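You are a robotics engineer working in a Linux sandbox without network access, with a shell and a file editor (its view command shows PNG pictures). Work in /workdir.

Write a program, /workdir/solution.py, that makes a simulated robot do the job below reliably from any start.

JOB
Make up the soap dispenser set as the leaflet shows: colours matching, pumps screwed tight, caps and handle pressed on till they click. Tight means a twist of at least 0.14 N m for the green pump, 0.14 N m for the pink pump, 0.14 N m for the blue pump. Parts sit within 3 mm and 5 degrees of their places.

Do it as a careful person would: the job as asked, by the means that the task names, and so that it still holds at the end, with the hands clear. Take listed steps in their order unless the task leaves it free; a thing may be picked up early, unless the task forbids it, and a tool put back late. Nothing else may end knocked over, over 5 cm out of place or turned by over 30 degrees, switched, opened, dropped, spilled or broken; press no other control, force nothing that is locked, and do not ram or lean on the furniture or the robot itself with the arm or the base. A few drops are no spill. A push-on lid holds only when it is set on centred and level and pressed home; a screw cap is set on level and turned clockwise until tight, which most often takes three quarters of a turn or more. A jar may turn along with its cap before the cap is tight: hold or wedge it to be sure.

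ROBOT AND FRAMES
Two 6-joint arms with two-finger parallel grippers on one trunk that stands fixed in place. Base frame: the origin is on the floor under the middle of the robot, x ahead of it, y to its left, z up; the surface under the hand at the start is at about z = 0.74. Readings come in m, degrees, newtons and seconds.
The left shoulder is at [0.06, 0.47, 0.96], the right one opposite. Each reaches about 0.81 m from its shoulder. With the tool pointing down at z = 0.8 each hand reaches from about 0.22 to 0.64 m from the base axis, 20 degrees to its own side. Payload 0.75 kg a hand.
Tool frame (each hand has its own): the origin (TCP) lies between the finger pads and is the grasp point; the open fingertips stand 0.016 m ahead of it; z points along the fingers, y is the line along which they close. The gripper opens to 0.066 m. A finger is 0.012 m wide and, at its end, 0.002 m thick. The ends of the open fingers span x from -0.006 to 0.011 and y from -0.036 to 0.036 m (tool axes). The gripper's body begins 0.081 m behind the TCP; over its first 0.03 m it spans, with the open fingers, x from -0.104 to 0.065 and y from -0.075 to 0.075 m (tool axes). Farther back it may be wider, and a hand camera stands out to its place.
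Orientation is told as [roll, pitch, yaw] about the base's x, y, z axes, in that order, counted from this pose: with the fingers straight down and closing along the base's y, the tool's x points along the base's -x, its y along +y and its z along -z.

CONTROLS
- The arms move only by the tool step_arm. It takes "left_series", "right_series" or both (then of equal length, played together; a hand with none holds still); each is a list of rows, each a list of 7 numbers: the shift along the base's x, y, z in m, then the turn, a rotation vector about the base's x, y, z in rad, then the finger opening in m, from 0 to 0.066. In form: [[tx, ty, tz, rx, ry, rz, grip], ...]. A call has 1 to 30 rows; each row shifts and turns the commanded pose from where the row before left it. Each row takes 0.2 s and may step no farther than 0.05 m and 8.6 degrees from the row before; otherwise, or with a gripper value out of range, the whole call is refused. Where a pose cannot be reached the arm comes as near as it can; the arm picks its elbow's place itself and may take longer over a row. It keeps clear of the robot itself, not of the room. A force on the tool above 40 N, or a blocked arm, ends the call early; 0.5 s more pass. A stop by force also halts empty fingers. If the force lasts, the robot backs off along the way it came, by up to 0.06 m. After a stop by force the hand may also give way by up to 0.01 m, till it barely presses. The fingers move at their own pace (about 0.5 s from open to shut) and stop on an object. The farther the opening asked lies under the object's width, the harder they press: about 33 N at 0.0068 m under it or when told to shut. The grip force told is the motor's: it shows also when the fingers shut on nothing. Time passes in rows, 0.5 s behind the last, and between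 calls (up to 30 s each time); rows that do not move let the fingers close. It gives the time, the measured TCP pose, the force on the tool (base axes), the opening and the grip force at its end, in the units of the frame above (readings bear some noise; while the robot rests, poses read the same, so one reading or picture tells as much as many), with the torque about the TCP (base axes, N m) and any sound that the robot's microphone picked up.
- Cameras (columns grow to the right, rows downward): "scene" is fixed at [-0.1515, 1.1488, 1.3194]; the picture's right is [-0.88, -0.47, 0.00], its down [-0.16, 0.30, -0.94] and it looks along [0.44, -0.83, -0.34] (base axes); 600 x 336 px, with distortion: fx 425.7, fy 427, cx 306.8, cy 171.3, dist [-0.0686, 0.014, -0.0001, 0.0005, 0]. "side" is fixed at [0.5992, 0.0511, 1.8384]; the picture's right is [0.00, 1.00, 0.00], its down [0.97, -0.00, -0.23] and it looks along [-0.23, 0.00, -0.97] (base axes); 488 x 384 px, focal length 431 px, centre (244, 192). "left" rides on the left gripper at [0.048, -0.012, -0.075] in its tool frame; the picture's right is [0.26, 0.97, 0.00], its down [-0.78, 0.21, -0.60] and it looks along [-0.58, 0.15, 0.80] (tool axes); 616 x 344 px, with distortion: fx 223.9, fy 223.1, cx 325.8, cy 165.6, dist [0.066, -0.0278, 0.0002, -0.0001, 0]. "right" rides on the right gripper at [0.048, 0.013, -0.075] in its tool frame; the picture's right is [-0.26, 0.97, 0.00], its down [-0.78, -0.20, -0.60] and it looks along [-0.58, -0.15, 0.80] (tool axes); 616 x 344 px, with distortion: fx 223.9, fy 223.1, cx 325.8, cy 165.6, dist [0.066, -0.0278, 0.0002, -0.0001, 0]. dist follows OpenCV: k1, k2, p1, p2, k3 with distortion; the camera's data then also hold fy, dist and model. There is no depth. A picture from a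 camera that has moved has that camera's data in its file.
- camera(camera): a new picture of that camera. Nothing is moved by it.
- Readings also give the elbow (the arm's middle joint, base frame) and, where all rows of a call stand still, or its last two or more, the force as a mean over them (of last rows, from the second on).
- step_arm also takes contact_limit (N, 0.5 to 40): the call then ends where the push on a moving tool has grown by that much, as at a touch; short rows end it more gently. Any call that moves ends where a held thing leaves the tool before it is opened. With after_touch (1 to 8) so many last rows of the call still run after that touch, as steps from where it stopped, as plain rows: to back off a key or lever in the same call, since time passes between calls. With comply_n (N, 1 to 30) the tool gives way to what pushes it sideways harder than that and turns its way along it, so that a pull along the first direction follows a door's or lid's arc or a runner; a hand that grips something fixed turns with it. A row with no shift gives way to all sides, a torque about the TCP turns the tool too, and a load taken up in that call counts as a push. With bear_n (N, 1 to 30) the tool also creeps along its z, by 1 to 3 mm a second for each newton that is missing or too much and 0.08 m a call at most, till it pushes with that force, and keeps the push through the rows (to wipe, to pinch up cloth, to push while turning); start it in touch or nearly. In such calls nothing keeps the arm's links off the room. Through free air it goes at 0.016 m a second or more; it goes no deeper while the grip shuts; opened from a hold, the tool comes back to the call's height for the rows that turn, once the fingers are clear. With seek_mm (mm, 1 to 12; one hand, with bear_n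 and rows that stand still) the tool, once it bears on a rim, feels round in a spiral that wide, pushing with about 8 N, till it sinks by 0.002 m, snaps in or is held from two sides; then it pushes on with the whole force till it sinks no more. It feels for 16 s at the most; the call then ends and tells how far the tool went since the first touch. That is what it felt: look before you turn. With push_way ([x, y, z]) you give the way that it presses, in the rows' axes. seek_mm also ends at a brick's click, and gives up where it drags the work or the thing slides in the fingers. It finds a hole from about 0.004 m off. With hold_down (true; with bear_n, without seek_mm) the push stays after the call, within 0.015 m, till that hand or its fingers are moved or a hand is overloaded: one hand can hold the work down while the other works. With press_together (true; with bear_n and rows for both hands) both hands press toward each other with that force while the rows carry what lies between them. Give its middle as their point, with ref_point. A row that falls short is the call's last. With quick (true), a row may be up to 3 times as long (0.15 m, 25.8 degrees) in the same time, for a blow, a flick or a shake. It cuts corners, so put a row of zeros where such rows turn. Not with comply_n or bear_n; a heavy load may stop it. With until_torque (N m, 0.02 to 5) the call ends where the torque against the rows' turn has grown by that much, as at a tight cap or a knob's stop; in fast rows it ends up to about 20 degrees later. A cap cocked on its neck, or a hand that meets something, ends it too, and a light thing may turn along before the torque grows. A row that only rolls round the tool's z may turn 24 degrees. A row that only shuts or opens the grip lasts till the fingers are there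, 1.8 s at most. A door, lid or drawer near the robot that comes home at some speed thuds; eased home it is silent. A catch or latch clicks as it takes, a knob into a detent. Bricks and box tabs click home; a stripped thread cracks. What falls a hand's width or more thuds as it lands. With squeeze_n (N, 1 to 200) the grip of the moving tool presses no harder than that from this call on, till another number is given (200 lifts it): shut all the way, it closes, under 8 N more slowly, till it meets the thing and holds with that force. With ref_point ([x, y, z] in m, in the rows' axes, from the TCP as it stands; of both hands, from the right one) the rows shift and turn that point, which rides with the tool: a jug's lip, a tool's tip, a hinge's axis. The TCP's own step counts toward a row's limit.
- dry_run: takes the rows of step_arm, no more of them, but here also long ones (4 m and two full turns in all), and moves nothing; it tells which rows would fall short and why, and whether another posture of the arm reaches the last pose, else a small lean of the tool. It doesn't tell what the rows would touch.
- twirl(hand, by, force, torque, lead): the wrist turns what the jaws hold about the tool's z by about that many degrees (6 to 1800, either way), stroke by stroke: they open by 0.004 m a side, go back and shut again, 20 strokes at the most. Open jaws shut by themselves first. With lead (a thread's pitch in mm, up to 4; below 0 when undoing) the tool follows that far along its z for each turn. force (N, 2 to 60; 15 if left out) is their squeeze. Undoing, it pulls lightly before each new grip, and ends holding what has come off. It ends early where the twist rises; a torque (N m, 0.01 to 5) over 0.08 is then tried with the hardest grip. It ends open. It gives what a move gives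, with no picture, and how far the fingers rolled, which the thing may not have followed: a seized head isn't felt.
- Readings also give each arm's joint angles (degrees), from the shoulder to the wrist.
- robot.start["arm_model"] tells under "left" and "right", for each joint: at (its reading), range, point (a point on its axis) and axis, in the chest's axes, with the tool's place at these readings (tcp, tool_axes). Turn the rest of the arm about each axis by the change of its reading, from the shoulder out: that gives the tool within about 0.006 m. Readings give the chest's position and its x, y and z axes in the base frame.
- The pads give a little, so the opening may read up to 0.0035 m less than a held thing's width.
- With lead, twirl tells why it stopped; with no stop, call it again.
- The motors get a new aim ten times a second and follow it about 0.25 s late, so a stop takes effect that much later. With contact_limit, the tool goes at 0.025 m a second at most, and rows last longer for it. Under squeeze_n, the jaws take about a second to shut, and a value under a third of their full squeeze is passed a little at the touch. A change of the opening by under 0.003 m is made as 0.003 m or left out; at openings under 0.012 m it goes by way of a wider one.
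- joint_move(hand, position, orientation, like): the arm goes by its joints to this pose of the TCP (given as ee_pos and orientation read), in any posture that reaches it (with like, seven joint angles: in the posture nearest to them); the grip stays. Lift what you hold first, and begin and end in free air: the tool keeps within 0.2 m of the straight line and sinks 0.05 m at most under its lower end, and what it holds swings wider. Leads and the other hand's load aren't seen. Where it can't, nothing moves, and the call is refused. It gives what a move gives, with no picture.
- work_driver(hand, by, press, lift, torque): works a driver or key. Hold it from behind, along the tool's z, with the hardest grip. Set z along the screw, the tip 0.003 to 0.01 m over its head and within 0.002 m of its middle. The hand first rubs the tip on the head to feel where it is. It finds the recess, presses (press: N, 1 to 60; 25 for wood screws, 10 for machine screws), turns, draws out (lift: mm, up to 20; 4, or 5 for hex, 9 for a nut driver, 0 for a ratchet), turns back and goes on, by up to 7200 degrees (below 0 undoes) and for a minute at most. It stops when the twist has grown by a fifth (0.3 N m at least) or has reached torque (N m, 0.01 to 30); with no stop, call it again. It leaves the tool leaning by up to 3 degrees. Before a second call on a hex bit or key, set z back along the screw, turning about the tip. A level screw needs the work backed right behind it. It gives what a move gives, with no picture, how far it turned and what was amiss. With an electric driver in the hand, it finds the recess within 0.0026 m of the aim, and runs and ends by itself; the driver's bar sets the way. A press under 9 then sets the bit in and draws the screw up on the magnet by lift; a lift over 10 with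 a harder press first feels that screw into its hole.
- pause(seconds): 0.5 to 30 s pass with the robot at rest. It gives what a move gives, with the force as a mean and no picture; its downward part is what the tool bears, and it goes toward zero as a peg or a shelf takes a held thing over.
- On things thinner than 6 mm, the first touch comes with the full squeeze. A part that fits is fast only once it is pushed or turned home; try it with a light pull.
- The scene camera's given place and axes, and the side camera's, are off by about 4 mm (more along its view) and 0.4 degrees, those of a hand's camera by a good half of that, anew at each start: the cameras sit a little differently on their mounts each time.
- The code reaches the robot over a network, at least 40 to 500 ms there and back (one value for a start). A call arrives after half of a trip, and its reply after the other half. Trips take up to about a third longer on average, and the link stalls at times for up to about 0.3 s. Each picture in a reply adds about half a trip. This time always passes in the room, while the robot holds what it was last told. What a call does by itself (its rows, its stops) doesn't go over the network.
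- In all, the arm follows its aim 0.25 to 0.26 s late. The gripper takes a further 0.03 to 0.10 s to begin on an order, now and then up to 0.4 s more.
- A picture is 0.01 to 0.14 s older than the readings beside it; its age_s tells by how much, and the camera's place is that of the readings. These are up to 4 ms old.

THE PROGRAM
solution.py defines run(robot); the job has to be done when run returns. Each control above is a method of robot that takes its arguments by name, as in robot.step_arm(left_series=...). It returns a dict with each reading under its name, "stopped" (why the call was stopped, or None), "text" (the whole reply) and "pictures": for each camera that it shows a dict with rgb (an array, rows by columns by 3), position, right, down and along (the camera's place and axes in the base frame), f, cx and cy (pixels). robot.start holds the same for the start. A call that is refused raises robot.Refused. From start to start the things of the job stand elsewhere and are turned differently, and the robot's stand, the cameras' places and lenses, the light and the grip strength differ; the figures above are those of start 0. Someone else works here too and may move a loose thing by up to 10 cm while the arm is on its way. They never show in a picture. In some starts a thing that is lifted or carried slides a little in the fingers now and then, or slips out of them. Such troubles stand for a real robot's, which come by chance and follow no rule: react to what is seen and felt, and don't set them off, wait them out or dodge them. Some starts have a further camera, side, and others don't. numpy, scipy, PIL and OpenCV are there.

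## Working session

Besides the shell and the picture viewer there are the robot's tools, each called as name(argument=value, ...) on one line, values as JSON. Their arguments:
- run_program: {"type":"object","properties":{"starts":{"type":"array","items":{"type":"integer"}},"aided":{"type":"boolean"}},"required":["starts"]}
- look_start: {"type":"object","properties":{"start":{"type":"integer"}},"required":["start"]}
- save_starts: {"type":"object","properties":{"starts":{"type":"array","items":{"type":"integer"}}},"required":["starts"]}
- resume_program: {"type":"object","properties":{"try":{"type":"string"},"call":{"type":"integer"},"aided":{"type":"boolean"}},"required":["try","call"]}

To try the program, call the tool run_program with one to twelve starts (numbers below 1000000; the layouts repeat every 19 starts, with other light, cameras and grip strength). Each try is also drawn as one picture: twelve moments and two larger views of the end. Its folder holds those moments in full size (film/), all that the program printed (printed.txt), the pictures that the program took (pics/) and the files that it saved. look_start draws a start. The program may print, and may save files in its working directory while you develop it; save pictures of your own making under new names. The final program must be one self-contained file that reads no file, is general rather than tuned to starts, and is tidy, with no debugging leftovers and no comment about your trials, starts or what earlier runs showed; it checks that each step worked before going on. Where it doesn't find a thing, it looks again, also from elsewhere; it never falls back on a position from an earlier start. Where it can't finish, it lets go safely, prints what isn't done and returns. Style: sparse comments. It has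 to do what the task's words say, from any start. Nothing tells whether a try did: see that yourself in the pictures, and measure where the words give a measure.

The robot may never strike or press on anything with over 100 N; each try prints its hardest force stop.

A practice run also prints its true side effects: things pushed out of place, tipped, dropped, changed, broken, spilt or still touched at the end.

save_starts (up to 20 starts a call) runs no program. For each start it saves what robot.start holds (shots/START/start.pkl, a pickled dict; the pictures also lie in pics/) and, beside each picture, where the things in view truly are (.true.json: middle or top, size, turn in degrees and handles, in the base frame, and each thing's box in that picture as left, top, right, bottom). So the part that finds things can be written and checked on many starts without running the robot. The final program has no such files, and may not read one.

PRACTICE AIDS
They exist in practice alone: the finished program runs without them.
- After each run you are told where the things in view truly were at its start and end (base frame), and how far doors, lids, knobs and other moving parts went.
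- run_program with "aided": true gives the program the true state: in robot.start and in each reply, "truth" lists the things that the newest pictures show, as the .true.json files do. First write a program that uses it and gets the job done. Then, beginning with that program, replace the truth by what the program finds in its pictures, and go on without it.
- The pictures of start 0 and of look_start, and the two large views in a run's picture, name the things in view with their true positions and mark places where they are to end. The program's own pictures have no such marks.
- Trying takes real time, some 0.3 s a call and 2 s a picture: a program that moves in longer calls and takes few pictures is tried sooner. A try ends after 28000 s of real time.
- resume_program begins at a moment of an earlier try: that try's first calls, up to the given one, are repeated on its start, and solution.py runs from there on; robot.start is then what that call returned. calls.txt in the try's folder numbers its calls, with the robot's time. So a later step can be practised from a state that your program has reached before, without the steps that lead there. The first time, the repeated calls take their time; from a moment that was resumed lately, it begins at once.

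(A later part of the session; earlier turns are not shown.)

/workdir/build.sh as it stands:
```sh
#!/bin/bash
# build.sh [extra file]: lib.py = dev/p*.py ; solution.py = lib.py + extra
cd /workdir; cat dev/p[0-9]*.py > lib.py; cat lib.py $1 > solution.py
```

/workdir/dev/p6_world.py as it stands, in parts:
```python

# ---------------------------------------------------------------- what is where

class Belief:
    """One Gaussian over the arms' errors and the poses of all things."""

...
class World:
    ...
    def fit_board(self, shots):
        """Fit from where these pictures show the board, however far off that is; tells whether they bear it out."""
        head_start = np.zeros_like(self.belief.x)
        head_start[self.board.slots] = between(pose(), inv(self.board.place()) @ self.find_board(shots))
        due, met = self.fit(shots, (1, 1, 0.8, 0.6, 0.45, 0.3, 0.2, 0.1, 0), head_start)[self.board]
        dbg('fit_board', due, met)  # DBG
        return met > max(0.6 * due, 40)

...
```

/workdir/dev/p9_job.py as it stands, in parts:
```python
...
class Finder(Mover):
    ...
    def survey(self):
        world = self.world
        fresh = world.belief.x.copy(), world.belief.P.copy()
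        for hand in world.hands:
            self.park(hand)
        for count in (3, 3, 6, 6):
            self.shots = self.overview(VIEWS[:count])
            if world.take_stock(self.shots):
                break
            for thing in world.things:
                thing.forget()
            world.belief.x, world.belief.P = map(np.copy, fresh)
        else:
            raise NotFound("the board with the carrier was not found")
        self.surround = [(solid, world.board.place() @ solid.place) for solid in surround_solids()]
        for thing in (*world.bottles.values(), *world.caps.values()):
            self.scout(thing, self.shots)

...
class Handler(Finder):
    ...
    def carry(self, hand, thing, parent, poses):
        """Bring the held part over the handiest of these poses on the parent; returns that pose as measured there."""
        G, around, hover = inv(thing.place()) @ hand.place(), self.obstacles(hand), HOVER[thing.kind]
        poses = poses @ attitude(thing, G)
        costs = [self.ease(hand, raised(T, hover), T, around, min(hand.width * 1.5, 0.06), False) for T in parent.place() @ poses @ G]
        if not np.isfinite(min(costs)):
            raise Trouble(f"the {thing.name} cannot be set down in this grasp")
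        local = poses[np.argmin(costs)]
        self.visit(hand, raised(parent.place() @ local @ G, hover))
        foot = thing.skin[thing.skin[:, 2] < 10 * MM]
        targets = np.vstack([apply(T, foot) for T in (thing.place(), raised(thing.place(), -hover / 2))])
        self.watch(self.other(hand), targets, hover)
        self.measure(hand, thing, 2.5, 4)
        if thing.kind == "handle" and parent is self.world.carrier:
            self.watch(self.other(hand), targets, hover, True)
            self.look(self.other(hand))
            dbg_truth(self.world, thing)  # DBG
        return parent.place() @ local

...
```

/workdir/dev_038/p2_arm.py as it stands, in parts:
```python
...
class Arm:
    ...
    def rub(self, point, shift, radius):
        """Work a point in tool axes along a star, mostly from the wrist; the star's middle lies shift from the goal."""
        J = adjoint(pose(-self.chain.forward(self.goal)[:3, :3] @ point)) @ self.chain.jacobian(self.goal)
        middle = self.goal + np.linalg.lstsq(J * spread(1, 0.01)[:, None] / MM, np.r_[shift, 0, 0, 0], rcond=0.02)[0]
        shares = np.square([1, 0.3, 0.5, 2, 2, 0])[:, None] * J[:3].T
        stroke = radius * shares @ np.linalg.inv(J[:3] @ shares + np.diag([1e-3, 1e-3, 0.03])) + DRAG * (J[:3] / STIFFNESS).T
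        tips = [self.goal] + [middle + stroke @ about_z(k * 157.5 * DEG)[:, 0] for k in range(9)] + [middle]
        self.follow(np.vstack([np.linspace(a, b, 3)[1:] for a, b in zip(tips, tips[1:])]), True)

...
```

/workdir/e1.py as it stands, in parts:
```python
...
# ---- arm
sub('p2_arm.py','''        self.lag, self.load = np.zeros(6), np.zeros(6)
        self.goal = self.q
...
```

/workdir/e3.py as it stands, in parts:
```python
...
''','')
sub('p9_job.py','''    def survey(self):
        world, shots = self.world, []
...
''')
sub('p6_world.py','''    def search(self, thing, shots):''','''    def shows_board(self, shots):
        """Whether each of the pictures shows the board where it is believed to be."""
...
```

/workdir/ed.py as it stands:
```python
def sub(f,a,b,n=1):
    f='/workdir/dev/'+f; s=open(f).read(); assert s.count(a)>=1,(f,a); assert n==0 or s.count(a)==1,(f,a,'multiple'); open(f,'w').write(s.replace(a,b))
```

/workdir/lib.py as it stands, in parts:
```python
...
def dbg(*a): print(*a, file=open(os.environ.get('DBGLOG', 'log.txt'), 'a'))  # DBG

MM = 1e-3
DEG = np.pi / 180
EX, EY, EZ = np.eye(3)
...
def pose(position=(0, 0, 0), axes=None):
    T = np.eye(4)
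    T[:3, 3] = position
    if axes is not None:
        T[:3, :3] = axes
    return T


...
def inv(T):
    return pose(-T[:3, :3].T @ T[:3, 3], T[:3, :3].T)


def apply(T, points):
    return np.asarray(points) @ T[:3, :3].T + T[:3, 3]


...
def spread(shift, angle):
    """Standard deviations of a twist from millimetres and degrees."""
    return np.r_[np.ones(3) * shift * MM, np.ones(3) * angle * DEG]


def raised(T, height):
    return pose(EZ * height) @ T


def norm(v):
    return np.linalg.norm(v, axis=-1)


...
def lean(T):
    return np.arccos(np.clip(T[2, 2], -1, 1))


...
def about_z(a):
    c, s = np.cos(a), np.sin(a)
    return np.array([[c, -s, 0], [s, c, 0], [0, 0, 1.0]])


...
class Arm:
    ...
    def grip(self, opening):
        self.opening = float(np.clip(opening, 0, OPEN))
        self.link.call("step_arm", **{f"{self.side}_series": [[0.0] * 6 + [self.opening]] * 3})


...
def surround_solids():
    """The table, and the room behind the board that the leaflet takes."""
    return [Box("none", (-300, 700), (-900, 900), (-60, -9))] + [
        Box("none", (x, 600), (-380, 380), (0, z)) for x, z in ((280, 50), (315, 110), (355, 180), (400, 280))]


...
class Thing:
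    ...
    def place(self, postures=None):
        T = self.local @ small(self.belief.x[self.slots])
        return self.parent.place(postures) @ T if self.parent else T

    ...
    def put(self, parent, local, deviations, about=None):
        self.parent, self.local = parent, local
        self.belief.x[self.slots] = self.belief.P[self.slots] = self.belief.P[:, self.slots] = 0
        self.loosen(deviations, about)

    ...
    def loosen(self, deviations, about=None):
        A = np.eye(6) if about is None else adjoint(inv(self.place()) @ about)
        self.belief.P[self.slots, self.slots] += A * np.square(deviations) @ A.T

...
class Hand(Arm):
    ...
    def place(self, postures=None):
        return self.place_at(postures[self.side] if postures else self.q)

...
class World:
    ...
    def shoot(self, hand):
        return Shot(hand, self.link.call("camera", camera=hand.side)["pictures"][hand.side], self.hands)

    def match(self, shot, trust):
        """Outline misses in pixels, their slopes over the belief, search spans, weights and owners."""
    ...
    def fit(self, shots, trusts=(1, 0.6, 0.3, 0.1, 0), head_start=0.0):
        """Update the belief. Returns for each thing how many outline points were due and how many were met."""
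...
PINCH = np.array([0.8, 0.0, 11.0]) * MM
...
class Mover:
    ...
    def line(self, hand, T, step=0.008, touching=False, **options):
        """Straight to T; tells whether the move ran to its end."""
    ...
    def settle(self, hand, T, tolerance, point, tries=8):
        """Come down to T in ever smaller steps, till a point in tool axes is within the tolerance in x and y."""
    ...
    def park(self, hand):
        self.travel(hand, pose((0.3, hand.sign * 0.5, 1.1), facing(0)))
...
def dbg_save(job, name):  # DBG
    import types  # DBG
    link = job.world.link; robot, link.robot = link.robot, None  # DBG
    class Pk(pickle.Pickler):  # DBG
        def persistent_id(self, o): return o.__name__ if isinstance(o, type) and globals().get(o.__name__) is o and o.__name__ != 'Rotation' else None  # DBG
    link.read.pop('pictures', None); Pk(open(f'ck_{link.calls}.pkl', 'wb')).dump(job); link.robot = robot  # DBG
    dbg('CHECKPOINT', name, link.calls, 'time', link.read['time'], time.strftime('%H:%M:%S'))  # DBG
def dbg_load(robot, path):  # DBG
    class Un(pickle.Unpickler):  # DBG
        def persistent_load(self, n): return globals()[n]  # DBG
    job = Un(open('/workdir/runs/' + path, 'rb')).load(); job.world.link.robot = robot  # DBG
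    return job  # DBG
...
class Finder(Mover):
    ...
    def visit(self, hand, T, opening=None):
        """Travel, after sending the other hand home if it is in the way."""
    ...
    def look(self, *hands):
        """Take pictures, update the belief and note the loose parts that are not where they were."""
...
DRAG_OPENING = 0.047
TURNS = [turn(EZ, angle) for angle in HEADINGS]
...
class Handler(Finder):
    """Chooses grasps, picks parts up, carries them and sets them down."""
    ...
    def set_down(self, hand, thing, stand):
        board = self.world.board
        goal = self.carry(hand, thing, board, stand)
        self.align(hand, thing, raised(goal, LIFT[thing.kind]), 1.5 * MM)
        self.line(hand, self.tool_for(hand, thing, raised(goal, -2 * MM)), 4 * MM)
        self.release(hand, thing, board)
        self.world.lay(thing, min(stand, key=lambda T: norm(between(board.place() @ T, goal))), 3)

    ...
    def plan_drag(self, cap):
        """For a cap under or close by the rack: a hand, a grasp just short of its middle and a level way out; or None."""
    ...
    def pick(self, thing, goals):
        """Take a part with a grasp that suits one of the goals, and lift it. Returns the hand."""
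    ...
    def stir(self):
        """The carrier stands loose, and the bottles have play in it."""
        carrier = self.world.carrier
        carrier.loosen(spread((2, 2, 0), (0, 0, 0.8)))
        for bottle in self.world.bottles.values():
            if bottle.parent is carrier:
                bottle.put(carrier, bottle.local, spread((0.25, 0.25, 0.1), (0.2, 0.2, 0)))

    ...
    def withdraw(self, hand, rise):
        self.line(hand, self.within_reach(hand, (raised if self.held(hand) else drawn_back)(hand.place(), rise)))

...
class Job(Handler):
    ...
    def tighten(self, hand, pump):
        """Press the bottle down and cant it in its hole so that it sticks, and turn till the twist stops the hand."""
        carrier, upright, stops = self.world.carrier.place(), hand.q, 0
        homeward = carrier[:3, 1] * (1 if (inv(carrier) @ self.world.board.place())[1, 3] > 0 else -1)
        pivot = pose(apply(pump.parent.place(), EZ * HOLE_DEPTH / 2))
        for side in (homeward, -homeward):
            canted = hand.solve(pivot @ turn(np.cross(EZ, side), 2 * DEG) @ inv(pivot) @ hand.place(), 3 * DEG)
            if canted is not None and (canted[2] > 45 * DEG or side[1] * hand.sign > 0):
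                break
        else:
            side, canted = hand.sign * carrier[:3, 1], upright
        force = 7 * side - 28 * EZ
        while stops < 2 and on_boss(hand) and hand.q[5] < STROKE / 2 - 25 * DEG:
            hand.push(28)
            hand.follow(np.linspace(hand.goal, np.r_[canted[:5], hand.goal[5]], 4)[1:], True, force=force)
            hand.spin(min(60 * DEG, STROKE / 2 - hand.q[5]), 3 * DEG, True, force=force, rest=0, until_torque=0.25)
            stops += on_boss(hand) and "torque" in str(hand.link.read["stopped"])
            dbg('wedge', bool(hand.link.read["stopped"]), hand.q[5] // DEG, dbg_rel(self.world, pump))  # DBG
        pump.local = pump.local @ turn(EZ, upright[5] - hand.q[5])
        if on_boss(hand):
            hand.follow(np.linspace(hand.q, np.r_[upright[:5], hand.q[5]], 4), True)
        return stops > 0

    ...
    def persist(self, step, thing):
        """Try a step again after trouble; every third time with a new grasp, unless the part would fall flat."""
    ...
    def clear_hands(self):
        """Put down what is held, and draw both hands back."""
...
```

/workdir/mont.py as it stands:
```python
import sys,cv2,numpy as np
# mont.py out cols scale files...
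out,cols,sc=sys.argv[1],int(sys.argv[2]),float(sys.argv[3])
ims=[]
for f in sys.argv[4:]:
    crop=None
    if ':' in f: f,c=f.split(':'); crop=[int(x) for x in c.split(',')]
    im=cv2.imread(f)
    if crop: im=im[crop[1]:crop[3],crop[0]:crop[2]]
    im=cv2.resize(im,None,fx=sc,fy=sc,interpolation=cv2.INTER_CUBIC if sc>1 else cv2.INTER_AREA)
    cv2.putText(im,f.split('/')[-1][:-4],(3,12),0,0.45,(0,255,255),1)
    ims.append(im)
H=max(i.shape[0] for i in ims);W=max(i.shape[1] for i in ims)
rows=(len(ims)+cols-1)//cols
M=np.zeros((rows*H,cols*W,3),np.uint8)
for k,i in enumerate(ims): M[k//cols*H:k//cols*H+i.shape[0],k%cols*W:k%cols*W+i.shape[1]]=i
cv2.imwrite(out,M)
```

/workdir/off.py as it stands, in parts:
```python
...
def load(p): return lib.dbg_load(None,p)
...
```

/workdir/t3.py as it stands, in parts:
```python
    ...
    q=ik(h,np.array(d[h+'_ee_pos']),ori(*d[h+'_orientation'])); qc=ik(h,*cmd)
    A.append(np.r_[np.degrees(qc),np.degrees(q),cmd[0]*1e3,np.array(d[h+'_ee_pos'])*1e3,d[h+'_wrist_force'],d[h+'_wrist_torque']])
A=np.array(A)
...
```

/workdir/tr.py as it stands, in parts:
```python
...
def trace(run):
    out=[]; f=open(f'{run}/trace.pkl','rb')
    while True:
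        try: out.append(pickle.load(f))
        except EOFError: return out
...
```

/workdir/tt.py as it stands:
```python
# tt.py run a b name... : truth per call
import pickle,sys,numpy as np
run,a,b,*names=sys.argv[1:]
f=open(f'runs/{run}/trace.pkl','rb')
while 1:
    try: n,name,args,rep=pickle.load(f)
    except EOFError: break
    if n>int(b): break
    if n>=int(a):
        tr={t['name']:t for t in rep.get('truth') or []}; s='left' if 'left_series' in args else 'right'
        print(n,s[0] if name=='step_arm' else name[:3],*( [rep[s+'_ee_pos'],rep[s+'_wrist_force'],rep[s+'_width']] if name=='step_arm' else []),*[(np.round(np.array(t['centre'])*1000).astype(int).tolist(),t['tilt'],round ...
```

```bash
cd /workdir && python3 - <<'E'
from ed import sub
sub('p6_world.py','what is where\n\nclass','what is where\n\n\nclass')
sub('p6_world.py','max(0.6 * due, 40)','max(0.55 * due, 40)')
sub('p9_job.py','for count in (3, 3, 6, 6):','for count in (3, 6, 4, 6):')
E
cat > t61.py <<'E'
# t61.py runs: calls after the pumps in which a bottle turned
import pickle,sys,numpy as np
for run in sys.argv[1:]:
    L=open(run+'/log.txt').read().split('\n')
    k={' '.join(l.split()[1:-4]):int(l.split()[-4]) for l in L if l.startswith('CHECKPOINT')}
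    f=open(run+'/trace.pkl','rb'); tr={}; last={}; out=[]
    while 1:
        try: n,name,a,r=pickle.load(f)
        except EOFError: break
        now={t['name']:t for t in r.get('truth') or []}; tr.update(now)
        for c in('green','pink','blue'):
            t=now.get(c+' pump')
            if t:
                if c in last and n>k['green cap']:
                    d=(t['yaw']-last[c][1]+180)%360-180
                    if abs(d)>=2:
                        rows=np.array(a.get('left_series') or a.get('right_series') or [[0]*7])
                        out.append(f"{c[0]}{last[c][0]}-{n}:{d:+.0f}[{len(rows)}r g{rows[-1,6]*1e3:.0f} rz{np.degrees(rows[:,5].sum()):.1f} {r.get('heard') or ''}]")
                last[c]=n,t['yaw']
    print(run[5:],*out)
E
python3 t61.py runs/036_* runs/039_* runs/032_*
```

```text
036_start104
036_start119
036_start90
036_start91
036_start92
036_start93
036_start94
036_start95
036_start96
036_start97
036_start98
036_start99
039_start200
039_start203 g388-389:-2[21r g0 rz-0.1 ]
039_start206
039_start207 g454-455:-2[21r g0 rz-0.4 ] p482-483:-4[21r g0 rz-0.0 ] p484-485:-2[21r g0 rz0.0 ]
032_start122
032_start63
032_start78
032_start79
032_start80
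032_start81 b469-470:-2[21r g0 rz-0.1 ]
032_start83Traceback (most recent call last):
  File "/workdir/t61.py", line 14, in <module>
    if c in last and n>k['green cap']:
                       ~^^^^^^^^^^^^^
KeyError: 'green cap'
```

```bash
cd /workdir && awk '/CHECKPOINT green cap/,/CHECKPOINT blue cap/' runs/039_start207/log.txt | grep -vE "settle|^travel|^fit" | cut -c1-170; python3 tt.py runs/039_start207 478 488 "pink cap" "pink pump" 2>&1 | cut -c1-220
```

```text
CHECKPOINT green cap 430 time 995.4 03:06:15
plan green cap 62 right tilt 38 
  truth green cap true [ -64. -406.   18.] tilt 0 yaw 176.0 est-true [-0.7 -0.4  0.5] lean 0.0
gripped green cap 0.0328 31.3 [-0.65 -0.48 -0.51 -0.22 -0.02 -0.02]
  truth green cap true [ -3.  57. 181.] tilt 0 yaw -5.0 est-true [ 0.2  0.5 -0.8] lean 4.7
  truth carrier true [-11.  -1.  17.] tilt 0 yaw -92.0 est-true [ 0.  -0.3  0. ] lean 0.0
enter green cap [ 0.62 -0.34 -0.83] [ 7.8 13.   0.3]
enter green cap [-0.29 -1.87 -7.11] [ 1.3  2.8 -0.4]
lower green cap [ 1.35 -1.84 -1.84] [-3.5 -6.6  0. ]
enter green cap [2.16 0.14 0.8 ] [ 7.7 13.  -0.4]
enter green cap [-0.31  0.63  4.94] [0.9 1.5 1. ]
enter green cap [-0.26 -1.38 -3.17] [-4.8 -6.7 -1. ]
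press 9 [409.16 129.75 897.13] [-3.  -3.   5.4] 0.0352
   ! 458 ['heard: snap']
press 16 [408.89 128.21 895.69] [ 4.6  9.5 15.3] 0.0352
confirm green cap (np.int64(68), np.int64(67)) 0.9
  truth green cap true [ -2.  57. 135.] tilt 0 yaw -7.0 est-true [-0.7 -0.4  0.5] lean 0.2
  truth carrier true [-11.  -1.  17.] tilt 0 yaw -92.0 est-true [-0.9 -0.   0. ] lean 0.0
CHECKPOINT pink cap 462 time 1081.6 03:08:38
plan pink cap 89 right tilt 30 
  truth pink cap true [ 225. -246.   18.] tilt 0 yaw -29.0 est-true [-0.1 -1.1  0.7] lean 0.0
gripped pink cap 0.0328 31.0 [-0.07 -0.97 -3.26 -0.74  1.26  0.03]
  truth pink cap true [ -6.  -1. 186.] tilt 1 yaw -36.0 est-true [-0.5  0.6 -0.1] lean 5.3
  truth carrier true [-11.  -1.  17.] tilt 0 yaw -92.0 est-true [ 0.3 -0.3 -0. ] lean 0.0
enter pink cap [ 0.58  0.77 -1.98] [1.9 3.5 2.3]
enter pink cap [-1.32 -0.66 -2.75] [-1.5 -3.  -1.7]
lower pink cap [ 0.41  0.18 -1.08] [ -6.7 -10.   -1.2]
enter pink cap [0.99 0.88 0.96] [ 4.2  6.  -1.1]
enter pink cap [-0.36  1.46  0.12] [5.3 8.6 0.7]
enter pink cap [ 0.32 -0.01 -0.9 ] [1.6 1.6 0.5]
enter pink cap [ 0.11 -0.13 -2.44] [-1.4 -1.  -0.4]
press 9 [407.49  72.55 903.04] [2.3 4.9 7.3] 0.0352
   ! 487 ['heard: snap']
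press 16 [406.64  71.65 902.15] [-0.7 -0.5 12.8] 0.0352
confirm pink cap (np.int64(76), np.int64(76)) 1.6
  truth pink cap true [ -4.  -2. 135.] tilt 0 yaw -36.0 est-true [-1.3 -0.8  1.6] lean 0.7
  truth carrier true [-11.  -2.  17.] tilt 0 yaw -92.0 est-true [-0.1  0.3 -0. ] lean 0.0
CHECKPOINT blue cap 491 time 1148.1 03:10:27
Traceback (most recent call last):
  File "/workdir/tt.py", line 4, in <module>
    f=open(f'runs/{run}/trace.pkl','rb')
FileNotFoundError: [Errno 2] No such file or directory: 'runs/runs/039_start207/trace.pkl'
```

```bash
cd /workdir && python3 - <<'E'
import glob,re,numpy as np
for kind,zmin in (('cap',160),('bottle',85),('pump',115),('handle',125)):
    R=[]
    for r in sorted(glob.glob('runs/03[0269]_*')):
        for l in open(r+'/log.txt'):
            m=re.match(r'\s+truth (?:\w+ )?%s true \[(.*?)\] tilt (\d+) yaw \S+ est-true \[(.*?)\] lean (\S+)'%kind,l)
            if m and float(m[1].split()[2])>zmin: R.append((int(m[2]),float(m[4])))
    R=np.array(R); print(kind,len(R),'true tilt hist',np.bincount(R[:,0].astype(int)),'|est-true| hist',np.bincount(np.abs(R[:,1]-R[:,0]).round().astype(int)))
    if kind=='cap': print(sorted(map(tuple,R[(R.max(1)>2.4)].tolist())))
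n=[]
for r in sorted(glob.glob('runs/03[0269]_*')):
    s=open(r+'/log.txt').read()
    n+=[s.count('enter %s cap'%c) for c in('green','pink','blue')]
print(np.bincount(n))
E
ls runs/039_start207/ov | sed -n '40,70p' | tr '\n' ' '; grep -n "^fit 4[47]" runs/039_start207/log.txt | cut -c1-200
```

```text
cap 117 true tilt hist [45 66  5  1] |est-true| hist [11 41 38 17  8  2]
[(0.0, 2.5), (0.0, 2.6), (0.0, 2.6), (0.0, 2.6), (0.0, 2.7), (0.0, 2.7), (0.0, 2.7), (0.0, 2.8), (0.0, 2.9), (0.0, 3.0), (0.0, 3.1), (0.0, 3.4), (0.0, 3.7), (0.0, 3.7), (0.0, 3.8), (0.0, 3.9), (0.0, 4.7), (0.0, 4.8), (1.0, 2.5), (1.0, 2.5), (1.0, 2.6), (1.0, 2.8), (1.0, 2.8), (1.0, 2.8), (1.0, 2.9), (1.0, 2.9), (1.0, 2.9), (1.0, 2.9), (1.0, 2.9), (1.0, 3.0), (1.0, 3.0), (1.0, 3.0), (1.0, 3.1), (1.0, 3.1), (1.0, 3.2), (1.0, 3.2), (1.0, 3.3), (1.0, 3.4), (1.0, 3.4), (1.0, 3.4), (1.0, 3.5), (1.0, 3.6), (1.0, 3.7), (1.0, 3.7), (1.0, 3.9), (1.0, 4.4), (1.0, 4.4), (1.0, 5.3), (1.0, 5.4), (1.0, 5.4), (2.0, 2.9), (2.0, 3.1), (2.0, 6.3), (3.0, 2.6)]
bottle 126 true tilt hist [73 48  1  2  0  1  1] |est-true| hist [85 36  5]
pump 246 true tilt hist [114 126   4   2] |est-true| hist [137 107   2]
handle 83 true tilt hist [23 47  6  3  0  2  2] |est-true| hist [65 17  1]
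[ 5  0 90  8  7  5  3  2]
0321l.jpg 0323l.jpg 0333l.jpg 0335l.jpg 0337r.jpg 0348l.jpg 0349r.jpg 0354l.jpg 0355r.jpg 0371l.jpg 0409l.jpg 0411l.jpg 0413l.jpg 0428l.jpg 0430l.jpg 0433r.jpg 0445l.jpg 0446r.jpg 0462r.jpg 0464r.jpg 0476l.jpg 0477r.jpg 0491r.jpg 0493r.jpg 0502l.jpg 0503r.jpg 0519r.jpg 0522l.jpg 0535l.jpg 0536r.jpg 0542l.jpg 453:fit 446 ['l', 'r'] boar:196/251 carr:23/25 tick:28/50 hand:47/63 grbo:26/34 pibo:14/15 blbo:4/7 grpu:83/103 pipu:18/21 grca:67/97 pica:11/14 blca:5/5
491:fit 477 ['l', 'r'] boar:197/254 carr:26/28 tick:27/54 hand:40/51 grbo:38/50 pibo:11/15 grpu:10/13 pipu:44/53 blpu:16/20 grca:48/48 pica:74/97 blca:9/9
```

```bash
cd /workdir && python3 mont.py m2.png 2 0.6 runs/039_start207/ov/0476l.jpg runs/039_start207/ov/0477r.jpg
```

```text
(no output)
```

View /workdir/m2.png

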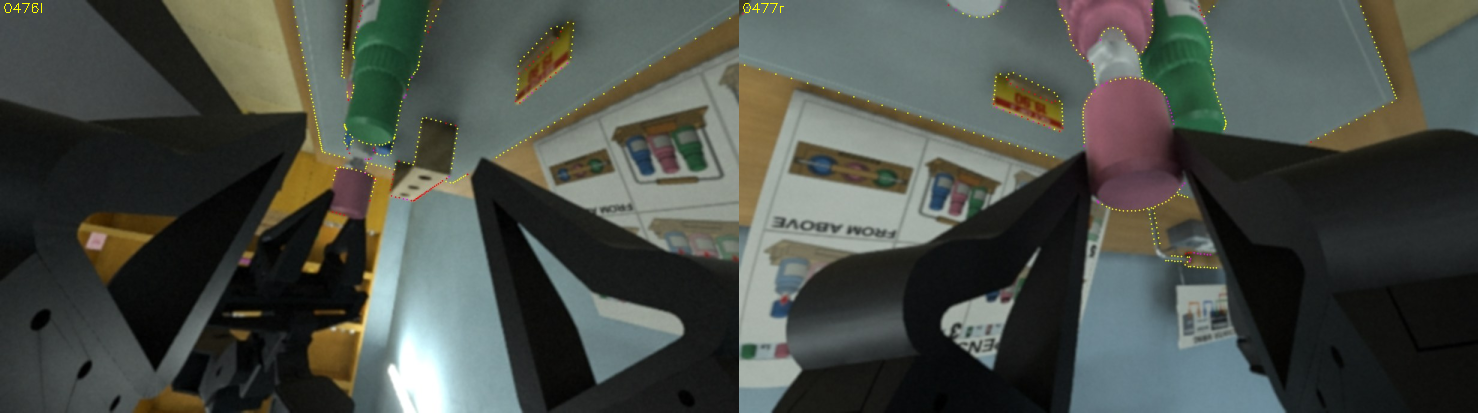

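```bash
cd /workdir && cat > t62.py <<'E'
# t62.py part: replay cap steps up to the measurement with other priors
import os,sys,glob,copy; os.environ['DBGLOG']='/tmp/dbg%d.txt'%os.getpid()
from lib import *
import lib
os.makedirs('/tmp/rp%s'%sys.argv[1],exist_ok=True); os.chdir('/tmp/rp%s'%sys.argv[1])
if not os.path.exists('trace.pkl'): os.symlink('/dev/null','trace.pkl')
lib.dbg_fit=lambda *a:None
class Done(Exception): pass
class R:
    Refused=KeyError
    def __init__(s,run): s.f=open(f'{run}/trace.pkl','rb'); s.n=-1
    def nxt(s,name=None):
        s.n,nm,a,r=pickle.load(s.f); assert name in(None,nm),(s.n,nm,name); return r
    def step_arm(s,**k): return s.nxt('step_arm')
    def camera(s,**k): return s.nxt('camera')
def measure(s,hand,t,shift,angle):
    w=s.world; s.stir(); shots=[w.shoot(h) for h in w.hands]; kept=w.belief.x,w.belief.P; pinch=hand.place()@pose(PINCH); out=[]
    tr=w.link.tr; u=tr[t.name]; pu=tr[t.colour+' pump']
    for ang,sc in ((4,1),(1,1),(0,1)):
        w.belief.x,w.belief.P=map(np.copy,kept)
        t.loosen(spread((shift,.2,shift),ang*np.array([.5,1,.5])),pinch); seen=w.fit(shots)
        e=(apply(t.place(),EZ*0)-apply(w.pumps[t.colour].place(),EZ*.024))-(np.array(u['centre'])-pu['centre'])
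        out+=[lean(t.place())/DEG,norm(e[:2])/MM,seen[t][1]/seen[t][0]]
    print('ROW',u['tilt'],*np.round(out,2),flush=True); raise Done
Handler.measure=measure
for run in sorted(glob.glob('/workdir/runs/03[69]_*'))[int(sys.argv[1])::2]:
    r=R(run)
    for l in open(run+'/log.txt'):
        if l.startswith('CHECKPOINT') and ' cap ' in l:
            n=int(l.split()[3])
            while r.n<n: r.nxt()
            job=dbg_load(r,run[14:]+f'/ck_{n}.pkl'); w=job.world; job.surround=[(s,w.board.place()@s.place) for s in surround_solids()]
            try: job.persist(job.fit_cap,w.caps[l.split()[1]])
            except Done: pass
            except AssertionError as e: print('skip',run,e)
E
./build.sh; export OMP_NUM_THREADS=1; (timeout 550 python3 t62.py 0 > /tmp/a.txt 2>&1 &  timeout 550 python3 t62.py 1 > /tmp/b.txt 2>&1; wait); cat /tmp/a.txt /tmp/b.txt | grep -v ROW | tail; cat /tmp/a.txt /tmp/b.txt | grep ROW | cut -c4- | python3 -c "
import sys,numpy as np
X=np.loadtxt(sys.stdin); np.set_printoptions(precision=2,suppress=True); print(len(X)); print(X.mean(0)); print(X.max(0)); print(X.min(0))"
```

```text
    ~~~~~~~~~~~~~~~~^^
  File "/workdir/lib.py", line 1364, in check_board
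    shots = self.overview(VIEWS[:3])
  File "/workdir/lib.py", line 1337, in overview
    shots.append(self.world.shoot(hand))
                 ~~~~~~~~~~~~~~~~^^^^^^
  File "/workdir/lib.py", line 890, in shoot
    return Shot(hand, self.link.call("camera", camera=hand.side)["pictures"][hand.side], self.hands)
                      ~~~~~~~~~~~~~~~~~~~~~~~~~~~~~~~~~~~~~~~~~~~~~~~~~~~~~~^^^^^^^^^^^
KeyError: 'left'
23
[0.39 2.22 1.15 0.8  1.2  0.94 0.8  0.96 0.91 0.79]
[1.   3.7  1.8  0.91 2.45 1.58 0.93 1.9  1.4  0.92]
[0.   0.51 0.17 0.67 0.1  0.08 0.63 0.06 0.1  0.64]
```

```bash
cd /workdir && python3 - <<'E'
from ed import sub
sub('p2_arm.py','for k in range(9)] + [middle]','for k in (0, 1, 2, 3, 4, 8, 7, 6, 5)] + [middle]')
sub('p2_arm.py','''"""Work a point in tool axes along a star, mostly from the wrist; the star's middle lies shift from the goal."""''','''"""Work a point in tool axes along a star, mostly from the wrist; the star's middle lies shift from the goal.

        Half of the star is run each way round, so that what is rubbed is not rolled about."""''')
sub('p9_job.py','self.measure(hand, thing, 2.5, 4)','self.measure(hand, thing, 2.5, 1 if thing.kind == "cap" and not self.attempt else 4)')
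E
cat > t63.py <<'E'
# t63.py runs: how far each pump was turned on its bottle
import pickle,sys,numpy as np
for run in sys.argv[1:]:
    f=open(run+'/trace.pkl','rb'); first={}; last={}; tq={}
    while 1:
        try: n,name,a,r=pickle.load(f)
        except EOFError: break
        now={t['name']:t for t in r.get('truth') or []}
        for c in('green','pink','blue'):
            p,b=now.get(c+' pump'),now.get(c+' bottle')
            if p and b and np.linalg.norm(np.subtract(p['centre'],b['centre']))<.034:
                rel=(p['yaw']-b['yaw'])%360; first.setdefault(c,rel); last[c]=rel; cur=c if len(first)>list(first).index(c)==len(first)-1 else cur
        if 'until_torque' in a:
            s='left' if 'left_series' in a else 'right'; tq[list(first)[-1]]=max(tq.get(list(first)[-1],0),abs(r[s+'_wrist_torque'][2]))
    print(run[5:],[(round((first[c]-last[c]+180)%360-180),tq.get(c)) for c in first])
E
python3 t63.py runs/036_* runs/039_*
```

```text
036_start104 [(0, 0.1), (-1, 0.24), (-4, 0.18)]
036_start119 [(0, 0.29), (0, 0.1), (-2, 0.07)]
036_start90 [(-1, 0.09), (0, 0.02), (0, 0.09)]
036_start91 [(0, 0.21), (0, 0.23), (0, 0.11)]
036_start92 [(0, 0.18), (0, 0.06), (0, 0.31)]
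036_start93 [(1, 0.48), (0, 0.21), (0, 0.23)]
036_start94 [(0, 0.27), (-1, 0.34), (1, 0.07)]
036_start95 [(0, 0.11), (1, 0.11), (-1, 0.08)]
036_start96 [(0, 0.12), (0, 0.08), (1, 0.15)]
036_start97 [(1, 0.23), (0, 0.11), (0, 0.09)]
036_start98 [(0, 0.24), (0, 0.04), (0, 0.1)]
036_start99 [(0, 0.16), (0, 0.27), (-1, 0.2)]
039_start200 [(0, 0.12), (-1, 0.19), (0, 0.28)]
039_start203 [(0, 0.06), (-1, 0.17), (0, 0.08)]
039_start206 [(0, 0.36), (0, 0.22), (0, 0.16)]
039_start207 [(-1, 0.12), (0, 0.4), (0, 0.18)]
```

```bash
cd /workdir && cat > dev/x5.py <<'E'

def run(robot):
    job = dbg_load(robot, '039_start207/ck_430.pkl'); w = job.world
    w.link.read.update(robot.start)

    def hide(cap, x, y):
        kept = cap.local, w.belief.x.copy(), w.belief.P.copy()
        cap.put(w.board, pose((x * MM, y * MM, 0)), np.zeros(6)); job.attempt = 3
        hand, G, way = job.plan_drag(cap); spot = cap.place()[:3, 3]; job.attempt = 0
        cap.local, w.belief.x, w.belief.P = kept
        stand = [pose(apply(inv(w.board.place()), spot + way) * (1, 1, 0)) @ T for T in TURNS]
        job.set_down(job.pick(cap, [w.board.place() @ T for T in stand]), cap, stand)
        job.visit(hand, raised(pose(spot + way) @ G, 0.04), DRAG_OPENING); job.look(hand)
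        job.settle(hand, pose(cap.place()[:3, 3]) @ G, MM, PINCH); hand.grip(0)
        job.line(hand, pose(spot) @ G, 4 * MM); hand.grip(0.052)
        job.line(hand, pose(spot + way) @ G, 4 * MM); job.withdraw(hand, 0.04)
        job.park(hand); dbg('HIDDEN', x, y)

    def jolt(x, y, a):
        w.board.local = w.board.local @ pose((x * MM, y * MM, 0), about_z(a * DEG)); dbg('JOLT', x, y, a)

    def step(f, t):
        dbg_save(job, t.name)
        try: job.persist(f, t)
        except Trouble as e: print('FAIL', t.name, e)

    hide(w.caps['pink'], 141, -208); step(job.fit_cap, w.caps['pink'])
    hide(w.caps['blue'], 120, -290); step(job.fit_cap, w.caps['blue'])
    jolt(-20, 35, 4); step(job.fit_cap, w.caps['green'])
    carry = job.carry
    def once(*a):
        del job.carry; jolt(-25, -15, -5); return carry(*a)
    dbg_save(job, 'ticket'); job.carry = once
    job.persist(job.fit_ticket, w.ticket)
    job.clear_hands()
E
./build.sh dev/x5.py
```

```text
(no output)
```

resume_program(try="039_start207", call=430, aided=true)

```text
start 207: the program ran to its end; ended at 1895 s after 320 calls; force stops 0; side effects: none; picture: runs/040_start207/film.png
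truly, at the start (base frame, m): green bottle middle [0.486, 0.362, 0.802], turned -86.0 degrees; pink bottle middle [0.494, 0.264, 0.802], turned -97.0 degrees; blue bottle middle [0.41, 0.249, 0.802], turned -6.0 degrees; price ticket middle [0.56, 0.1, 0.77], turned -90.0 degrees; green pump middle [0.52, -0.12, 0.823], turned -90.0 degrees; green cap middle [0.346, -0.326, 0.767], turned 176.0 degrees; pink pump middle [0.52, -0.195, 0.823], turned -90.0 degrees; pink cap middle [0.635, -0.166, 0.767], turned -29.0 degrees; blue pump middle [0.52, -0.27, 0.823], turned -90.0 degrees; blue cap middle [0.442, -0.18, 0.767], turned -114.0 degrees; carrying handle middle [0.555, 0.35, 0.843], turned -90.0 degrees; bottle carrier middle [0.404, 0.08, 0.766], turned -90.0 degrees; pump board middle [0.485, 0.08, 0.788], turned -90.0 degrees
truly, at the end (base frame, m): green bottle middle [0.437, 0.142, 0.808], turned -87.0 degrees; pink bottle middle [0.439, 0.085, 0.808], turned -87.0 degrees; blue bottle middle [0.441, 0.026, 0.808], turned -88.0 degrees; price ticket middle [0.401, 0.084, 0.776], turned -88.0 degrees; green pump middle [0.437, 0.142, 0.834], turned -15.0 degrees; green cap middle [0.437, 0.142, 0.884], turned -49.0 degrees; pink pump middle [0.439, 0.085, 0.834], turned -10.0 degrees; pink cap middle [0.439, 0.085, 0.884], turned -104.0 degrees; blue pump middle [0.441, 0.026, 0.834], turned -127.0 degrees; blue cap middle [0.441, 0.026, 0.884], turned -123.0 degrees; carrying handle middle [0.571, 0.365, 0.843], turned -86.0 degrees
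```

```bash
cd /workdir; grep -vE "settle|^travel|^fit [0-9]|^search" runs/040_start207/log.txt | sed 's/np.int64//g' | cut -c1-150 | head -120
```

```text
drag 0.3 tilt 30 [-110.    0.    0.]
plan pink cap 75 right tilt 22 
  truth pink cap true [ 225. -246.   18.] tilt 0 yaw -29.0 est-true [ 0.1 -1.   0.7] lean 0.0
gripped pink cap 0.0328 31.2 [-1.9  -0.79 -3.71 -0.5   0.69  0.07]
  truth pink cap true [  31. -208.   64.] tilt 2 yaw -119.0 est-true [-1.4  0.3 -0.3] lean 1.1
  truth carrier true [-11.  -1.  17.] tilt 0 yaw -92.0 est-true [-0.5  0.5 -0. ] lean 0.0
HIDDEN 141 -208
CHECKPOINT pink cap 463 time 1100.8 03:52:43
plan pink cap 42 right tilt 30 
MISSING board
TROUBLE 468 the board has been moved
shows_board [(111, 8), (103, 2), (80, 8), (146, 10), (151, 0), (77, 6)]
fit_board 734 615
shows_board [(154, 136), (119, 106), (89, 87), (165, 149), (146, 135), (59, 56)]
BOARD MOVED [33.11  6.43  0.09 -0.   -0.01  3.55]
plan pink cap 46 right tilt 33 
MISSING pink cap
MISSING blue cap
  truth pink cap true [ 122. -193.   18.] tilt 0 yaw -119.0 est-true [-90.9 -15.1   0.7] lean 0.0
shows_board [(136, 117), (119, 104), (89, 87), (164, 151), (148, 140), (61, 58)]
  truth pink cap true [ 122. -193.   18.] tilt 0 yaw -119.0 est-true [-45.9 -11.1   0.7] lean 0.0
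  truth blue cap true [  25. -275.   18.] tilt 0 yaw -107.0 est-true [-49.7  -4.8   0.6] lean 0.0
drag 9.1 tilt 48 [-35.   0.   0.]
MISSING blue cap
dragging 0.032 [-2.5 -0.8  1.3]
shows_board [(155, 137), (118, 104), (89, 86), (161, 146), (144, 135), (59, 56)]
  truth blue cap true [  25. -275.   18.] tilt 0 yaw -107.0 est-true [-50.4  -6.5   0.5] lean 0.0
  truth pink cap true [  88. -193.   18.] tilt 0 yaw -121.0 est-true [-45.4  -9.4   0.5] lean 0.0
plan pink cap 40 right tilt 33 
  truth pink cap true [  88. -193.   18.] tilt 0 yaw -121.0 est-true [-46.1  -9.4   0.8] lean 0.0
gripped pink cap 0.032 31.8 [-0.19  0.16 -1.39 -0.08 -0.18  0.03]
  truth pink cap true [ 28.   5. 180.] tilt 0 yaw -104.0 est-true [-33.2  -5.4   0.3] lean 1.2
  truth carrier true [23.  5. 17.] tilt 0 yaw -88.0 est-true [-34.1  -5.7   0. ] lean 0.0
enter pink cap [-1.13 -0.16 -4.71] [6.3 9.3 0.4]
lower pink cap [-2.59 -2.03 -4.87] [-5.7 -7.2  0.8]
enter pink cap [0.48 2.59 0.68] [-2.9 -3.1  4.4]
enter pink cap [-1.25  0.72  0.65] [-0.1 -0.7  0.5]
enter pink cap [ 0.64 -2.38 -3.93] [-4.2 -4.1  0.7]
press 9 [441.02  78.47 895.93] [0.5 0.7 7.5] 0.0344
   ! 542 ['heard: snap']
press 16 [439.79  78.26 895.14] [-0.4  1.2 13.1] 0.0344
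confirm pink cap ((72), (72)) 1.3
  truth pink cap true [ 29.   5. 135.] tilt 0 yaw -104.0 est-true [-35.1  -7.5   1.4] lean 1.1
  truth carrier true [23.  5. 17.] tilt 0 yaw -88.0 est-true [-34.5  -6.5   0. ] lean 0.0
drag 9.0 tilt 64 [-82.1  22.    0. ]
plan blue cap 2 right tilt 0 
  truth blue cap true [  25. -275.   18.] tilt 0 yaw -107.0 est-true [-51.3  -6.2   0.6] lean 0.0
gripped blue cap 0.0324 31.5 [ 0.49 -0.02 -0.47 -0.01 -0.09 -0.22]
  truth blue cap true [  92. -253.   68.] tilt 0 yaw -136.0 est-true [-50.8 -10.2   0.6] lean 1.9
  truth carrier true [23.  5. 17.] tilt 0 yaw -88.0 est-true [-33.4  -5.5   0. ] lean 0.0
HIDDEN 120 -290
CHECKPOINT blue cap 581 time 1442.2 04:01:18
plan blue cap 29 right tilt 22 
MISSING blue cap
  truth blue cap true [ 172. -276.   18.] tilt 0 yaw -136.0 est-true [-135.4   13.9    0.6] lean 0.0
shows_board [(151, 133), (115, 101), (90, 88), (163, 150), (147, 140), (60, 58)]
  truth blue cap true [ 172. -276.   18.] tilt 0 yaw -136.0 est-true [-52.1 -15.    0.4] lean 0.0
drag 9.0 tilt 58 [-82.1  22.    0. ]
dragging 0.032 [-3.6 -3.7  2.1]
shows_board [(155, 139), (120, 107), (92, 89), (162, 143), (144, 136), (60, 58)]
  truth blue cap true [  91. -252.   18.] tilt 0 yaw -135.0 est-true [-50.5  -9.4   0.5] lean 0.0
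plan blue cap 29 right tilt 22 
MISSING blue cap
  truth blue cap true [  -4. -260.   18.] tilt 0 yaw -140.0 est-true [44.5 -1.4  0.5] lean 0.0
shows_board [(152, 132), (118, 108), (88, 86), (165, 151), (146, 139), (59, 57)]
  truth blue cap true [  -4. -260.   18.] tilt 0 yaw -140.0 est-true [-50.4  -4.7   0.5] lean 0.0
plan blue cap 30 right tilt 22 
  truth blue cap true [  -4. -260.   18.] tilt 0 yaw -140.0 est-true [-51.3  -4.7   0.6] lean 0.0
gripped blue cap 0.0328 31.7 [-0.4  -1.02 -1.05 -0.22  0.13  0.25]
  truth blue cap true [ 31. -53. 182.] tilt 0 yaw -123.0 est-true [-37.4  -5.6  -0.1] lean 1.0
  truth carrier true [23.  5. 17.] tilt 0 yaw -88.0 est-true [-34.   -6.2   0. ] lean 0.0
enter blue cap [-1.34  0.21 -5.81] [-0.2 -0.4  2.4]
lower blue cap [-1.88  1.46  0.03] [1.1 1.9 2.3]
enter blue cap [-0.21  0.01 -4.41] [-2.4 -2.9  2.1]
   ! 660 ['heard: snap']
press 9 [442.7   23.47 895.11] [ 3.4  6.1 11.3] 0.0348
confirm blue cap ((66), (65)) 1.0
  truth blue cap true [ 31. -54. 135.] tilt 0 yaw -123.0 est-true [-38.   -6.6   1. ] lean 0.6
  truth carrier true [23.  5. 17.] tilt 0 yaw -88.0 est-true [-33.9  -6.8   0. ] lean 0.0
JOLT -20 35 4
CHECKPOINT green cap 664 time 1666.9 04:07:00
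plan green cap 171 right tilt 52 
MISSING green cap
  truth green cap true [  -7. -402.   18.] tilt 0 yaw 179.0 est-true [-56.5  -5.5   0.3] lean 0.0
shows_board [(160, 40), (135, 21), (89, 0), (150, 42), (141, 33), (59, 12)]
fit_board 726 594
shows_board [(147, 128), (116, 102), (89, 85), (163, 148), (150, 140), (64, 63)]
BOARD MOVED [ 20.18 -40.22  -0.02  -0.    -0.01  -3.92]
  truth green cap true [  -7. -402.   18.] tilt 0 yaw 179.0 est-true [-59.5  -3.6   0.4] lean 0.0
plan green cap 99 right tilt 60 
  truth green cap true [  -7. -402.   18.] tilt 0 yaw 179.0 est-true [-59.5  -3.7   0.5] lean 0.0
gripped green cap 0.0328 31.7 [ 0.2   0.92 -1.08  0.   -0.01  0.09]
  truth green cap true [ 25.  62. 180.] tilt 0 yaw -48.0 est-true [-30.2  -6.6   0.1] lean 0.1
  truth carrier true [23.  5. 17.] tilt 0 yaw -88.0 est-true [-34.  -6.   0.] lean 0.0
enter green cap [-1.29  0.78 -3.75] [ 3.4 11.7 -1.2]
lower green cap [-2.26  1.83 -3.63] [ -4.3 -12.    1.6]
enter green cap [-0.73 -0.31 -4.38] [-0.7 -3.8  3.1]
   ! 701 ['heard: snap']
press 9 [431.98 137.68 891.8 ] [-0.9 -0.2 12.4] 0.0352
confirm green cap ((61), (56)) 0.7
  truth green cap true [ 27.  62. 135.] tilt 0 yaw -49.0 est-true [-31.6  -5.7   0.4] lean 0.5
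  truth carrier true [23.  5. 17.] tilt 0 yaw -88.0 est-true [-34.7  -5.8   0. ] lean 0.0
CHECKPOINT ticket 705 time 1773.0 04:09:34
plan ticket 36 left tilt 15 
  truth ticket true [182.  35.  21.] tilt 0 yaw -86.0 est-true [-32. -15.   0.] lean 0.7
gripped ticket 0.0016 32.1 [-0.3  -0.34 -0.32  0.06 -0.1   0.08]
JOLT -25 -15 -5
MISSING board
TROUBLE 722 the board has been moved
shows_board [(153, 8), (155, 1), (76, 2)]
fit_board 360 313
shows_board [(152, 138), (148, 146), (60, 58)]
BOARD MOVED [26.94 22.64 -0.    0.   -0.    5.09]
  truth ticket true [-12.  -5.  81.] tilt 15 yaw -86.0 est-true [-34.3  -3.    0.4] lean 14.9
  truth carrier true [23.  5. 17.] tilt 0 yaw -88.0 est-true [-34.   -6.1   0. ] lean 0.0
enter ticket [ 0.22  0.6  -5.15] [-0.1 -0.4  1.3]
  truth ticket true [-13.  -1.  40.] tilt 16 yaw -86.0 est-true [-33.3  -3.2  -0.1] lean 16.1
  truth carrier true [23.  5. 17.] tilt 0 yaw -88.0 est-true [-34.   -5.9   0. ] lean 0.0
corners [  1.03 -33.58   5.66] [-1.49 34.08 21.77] [-4.4  6.8  0.7]
ticket ((46), (33)) [-0.07 -0.14  0.09] [-1.01 -0.02]
```

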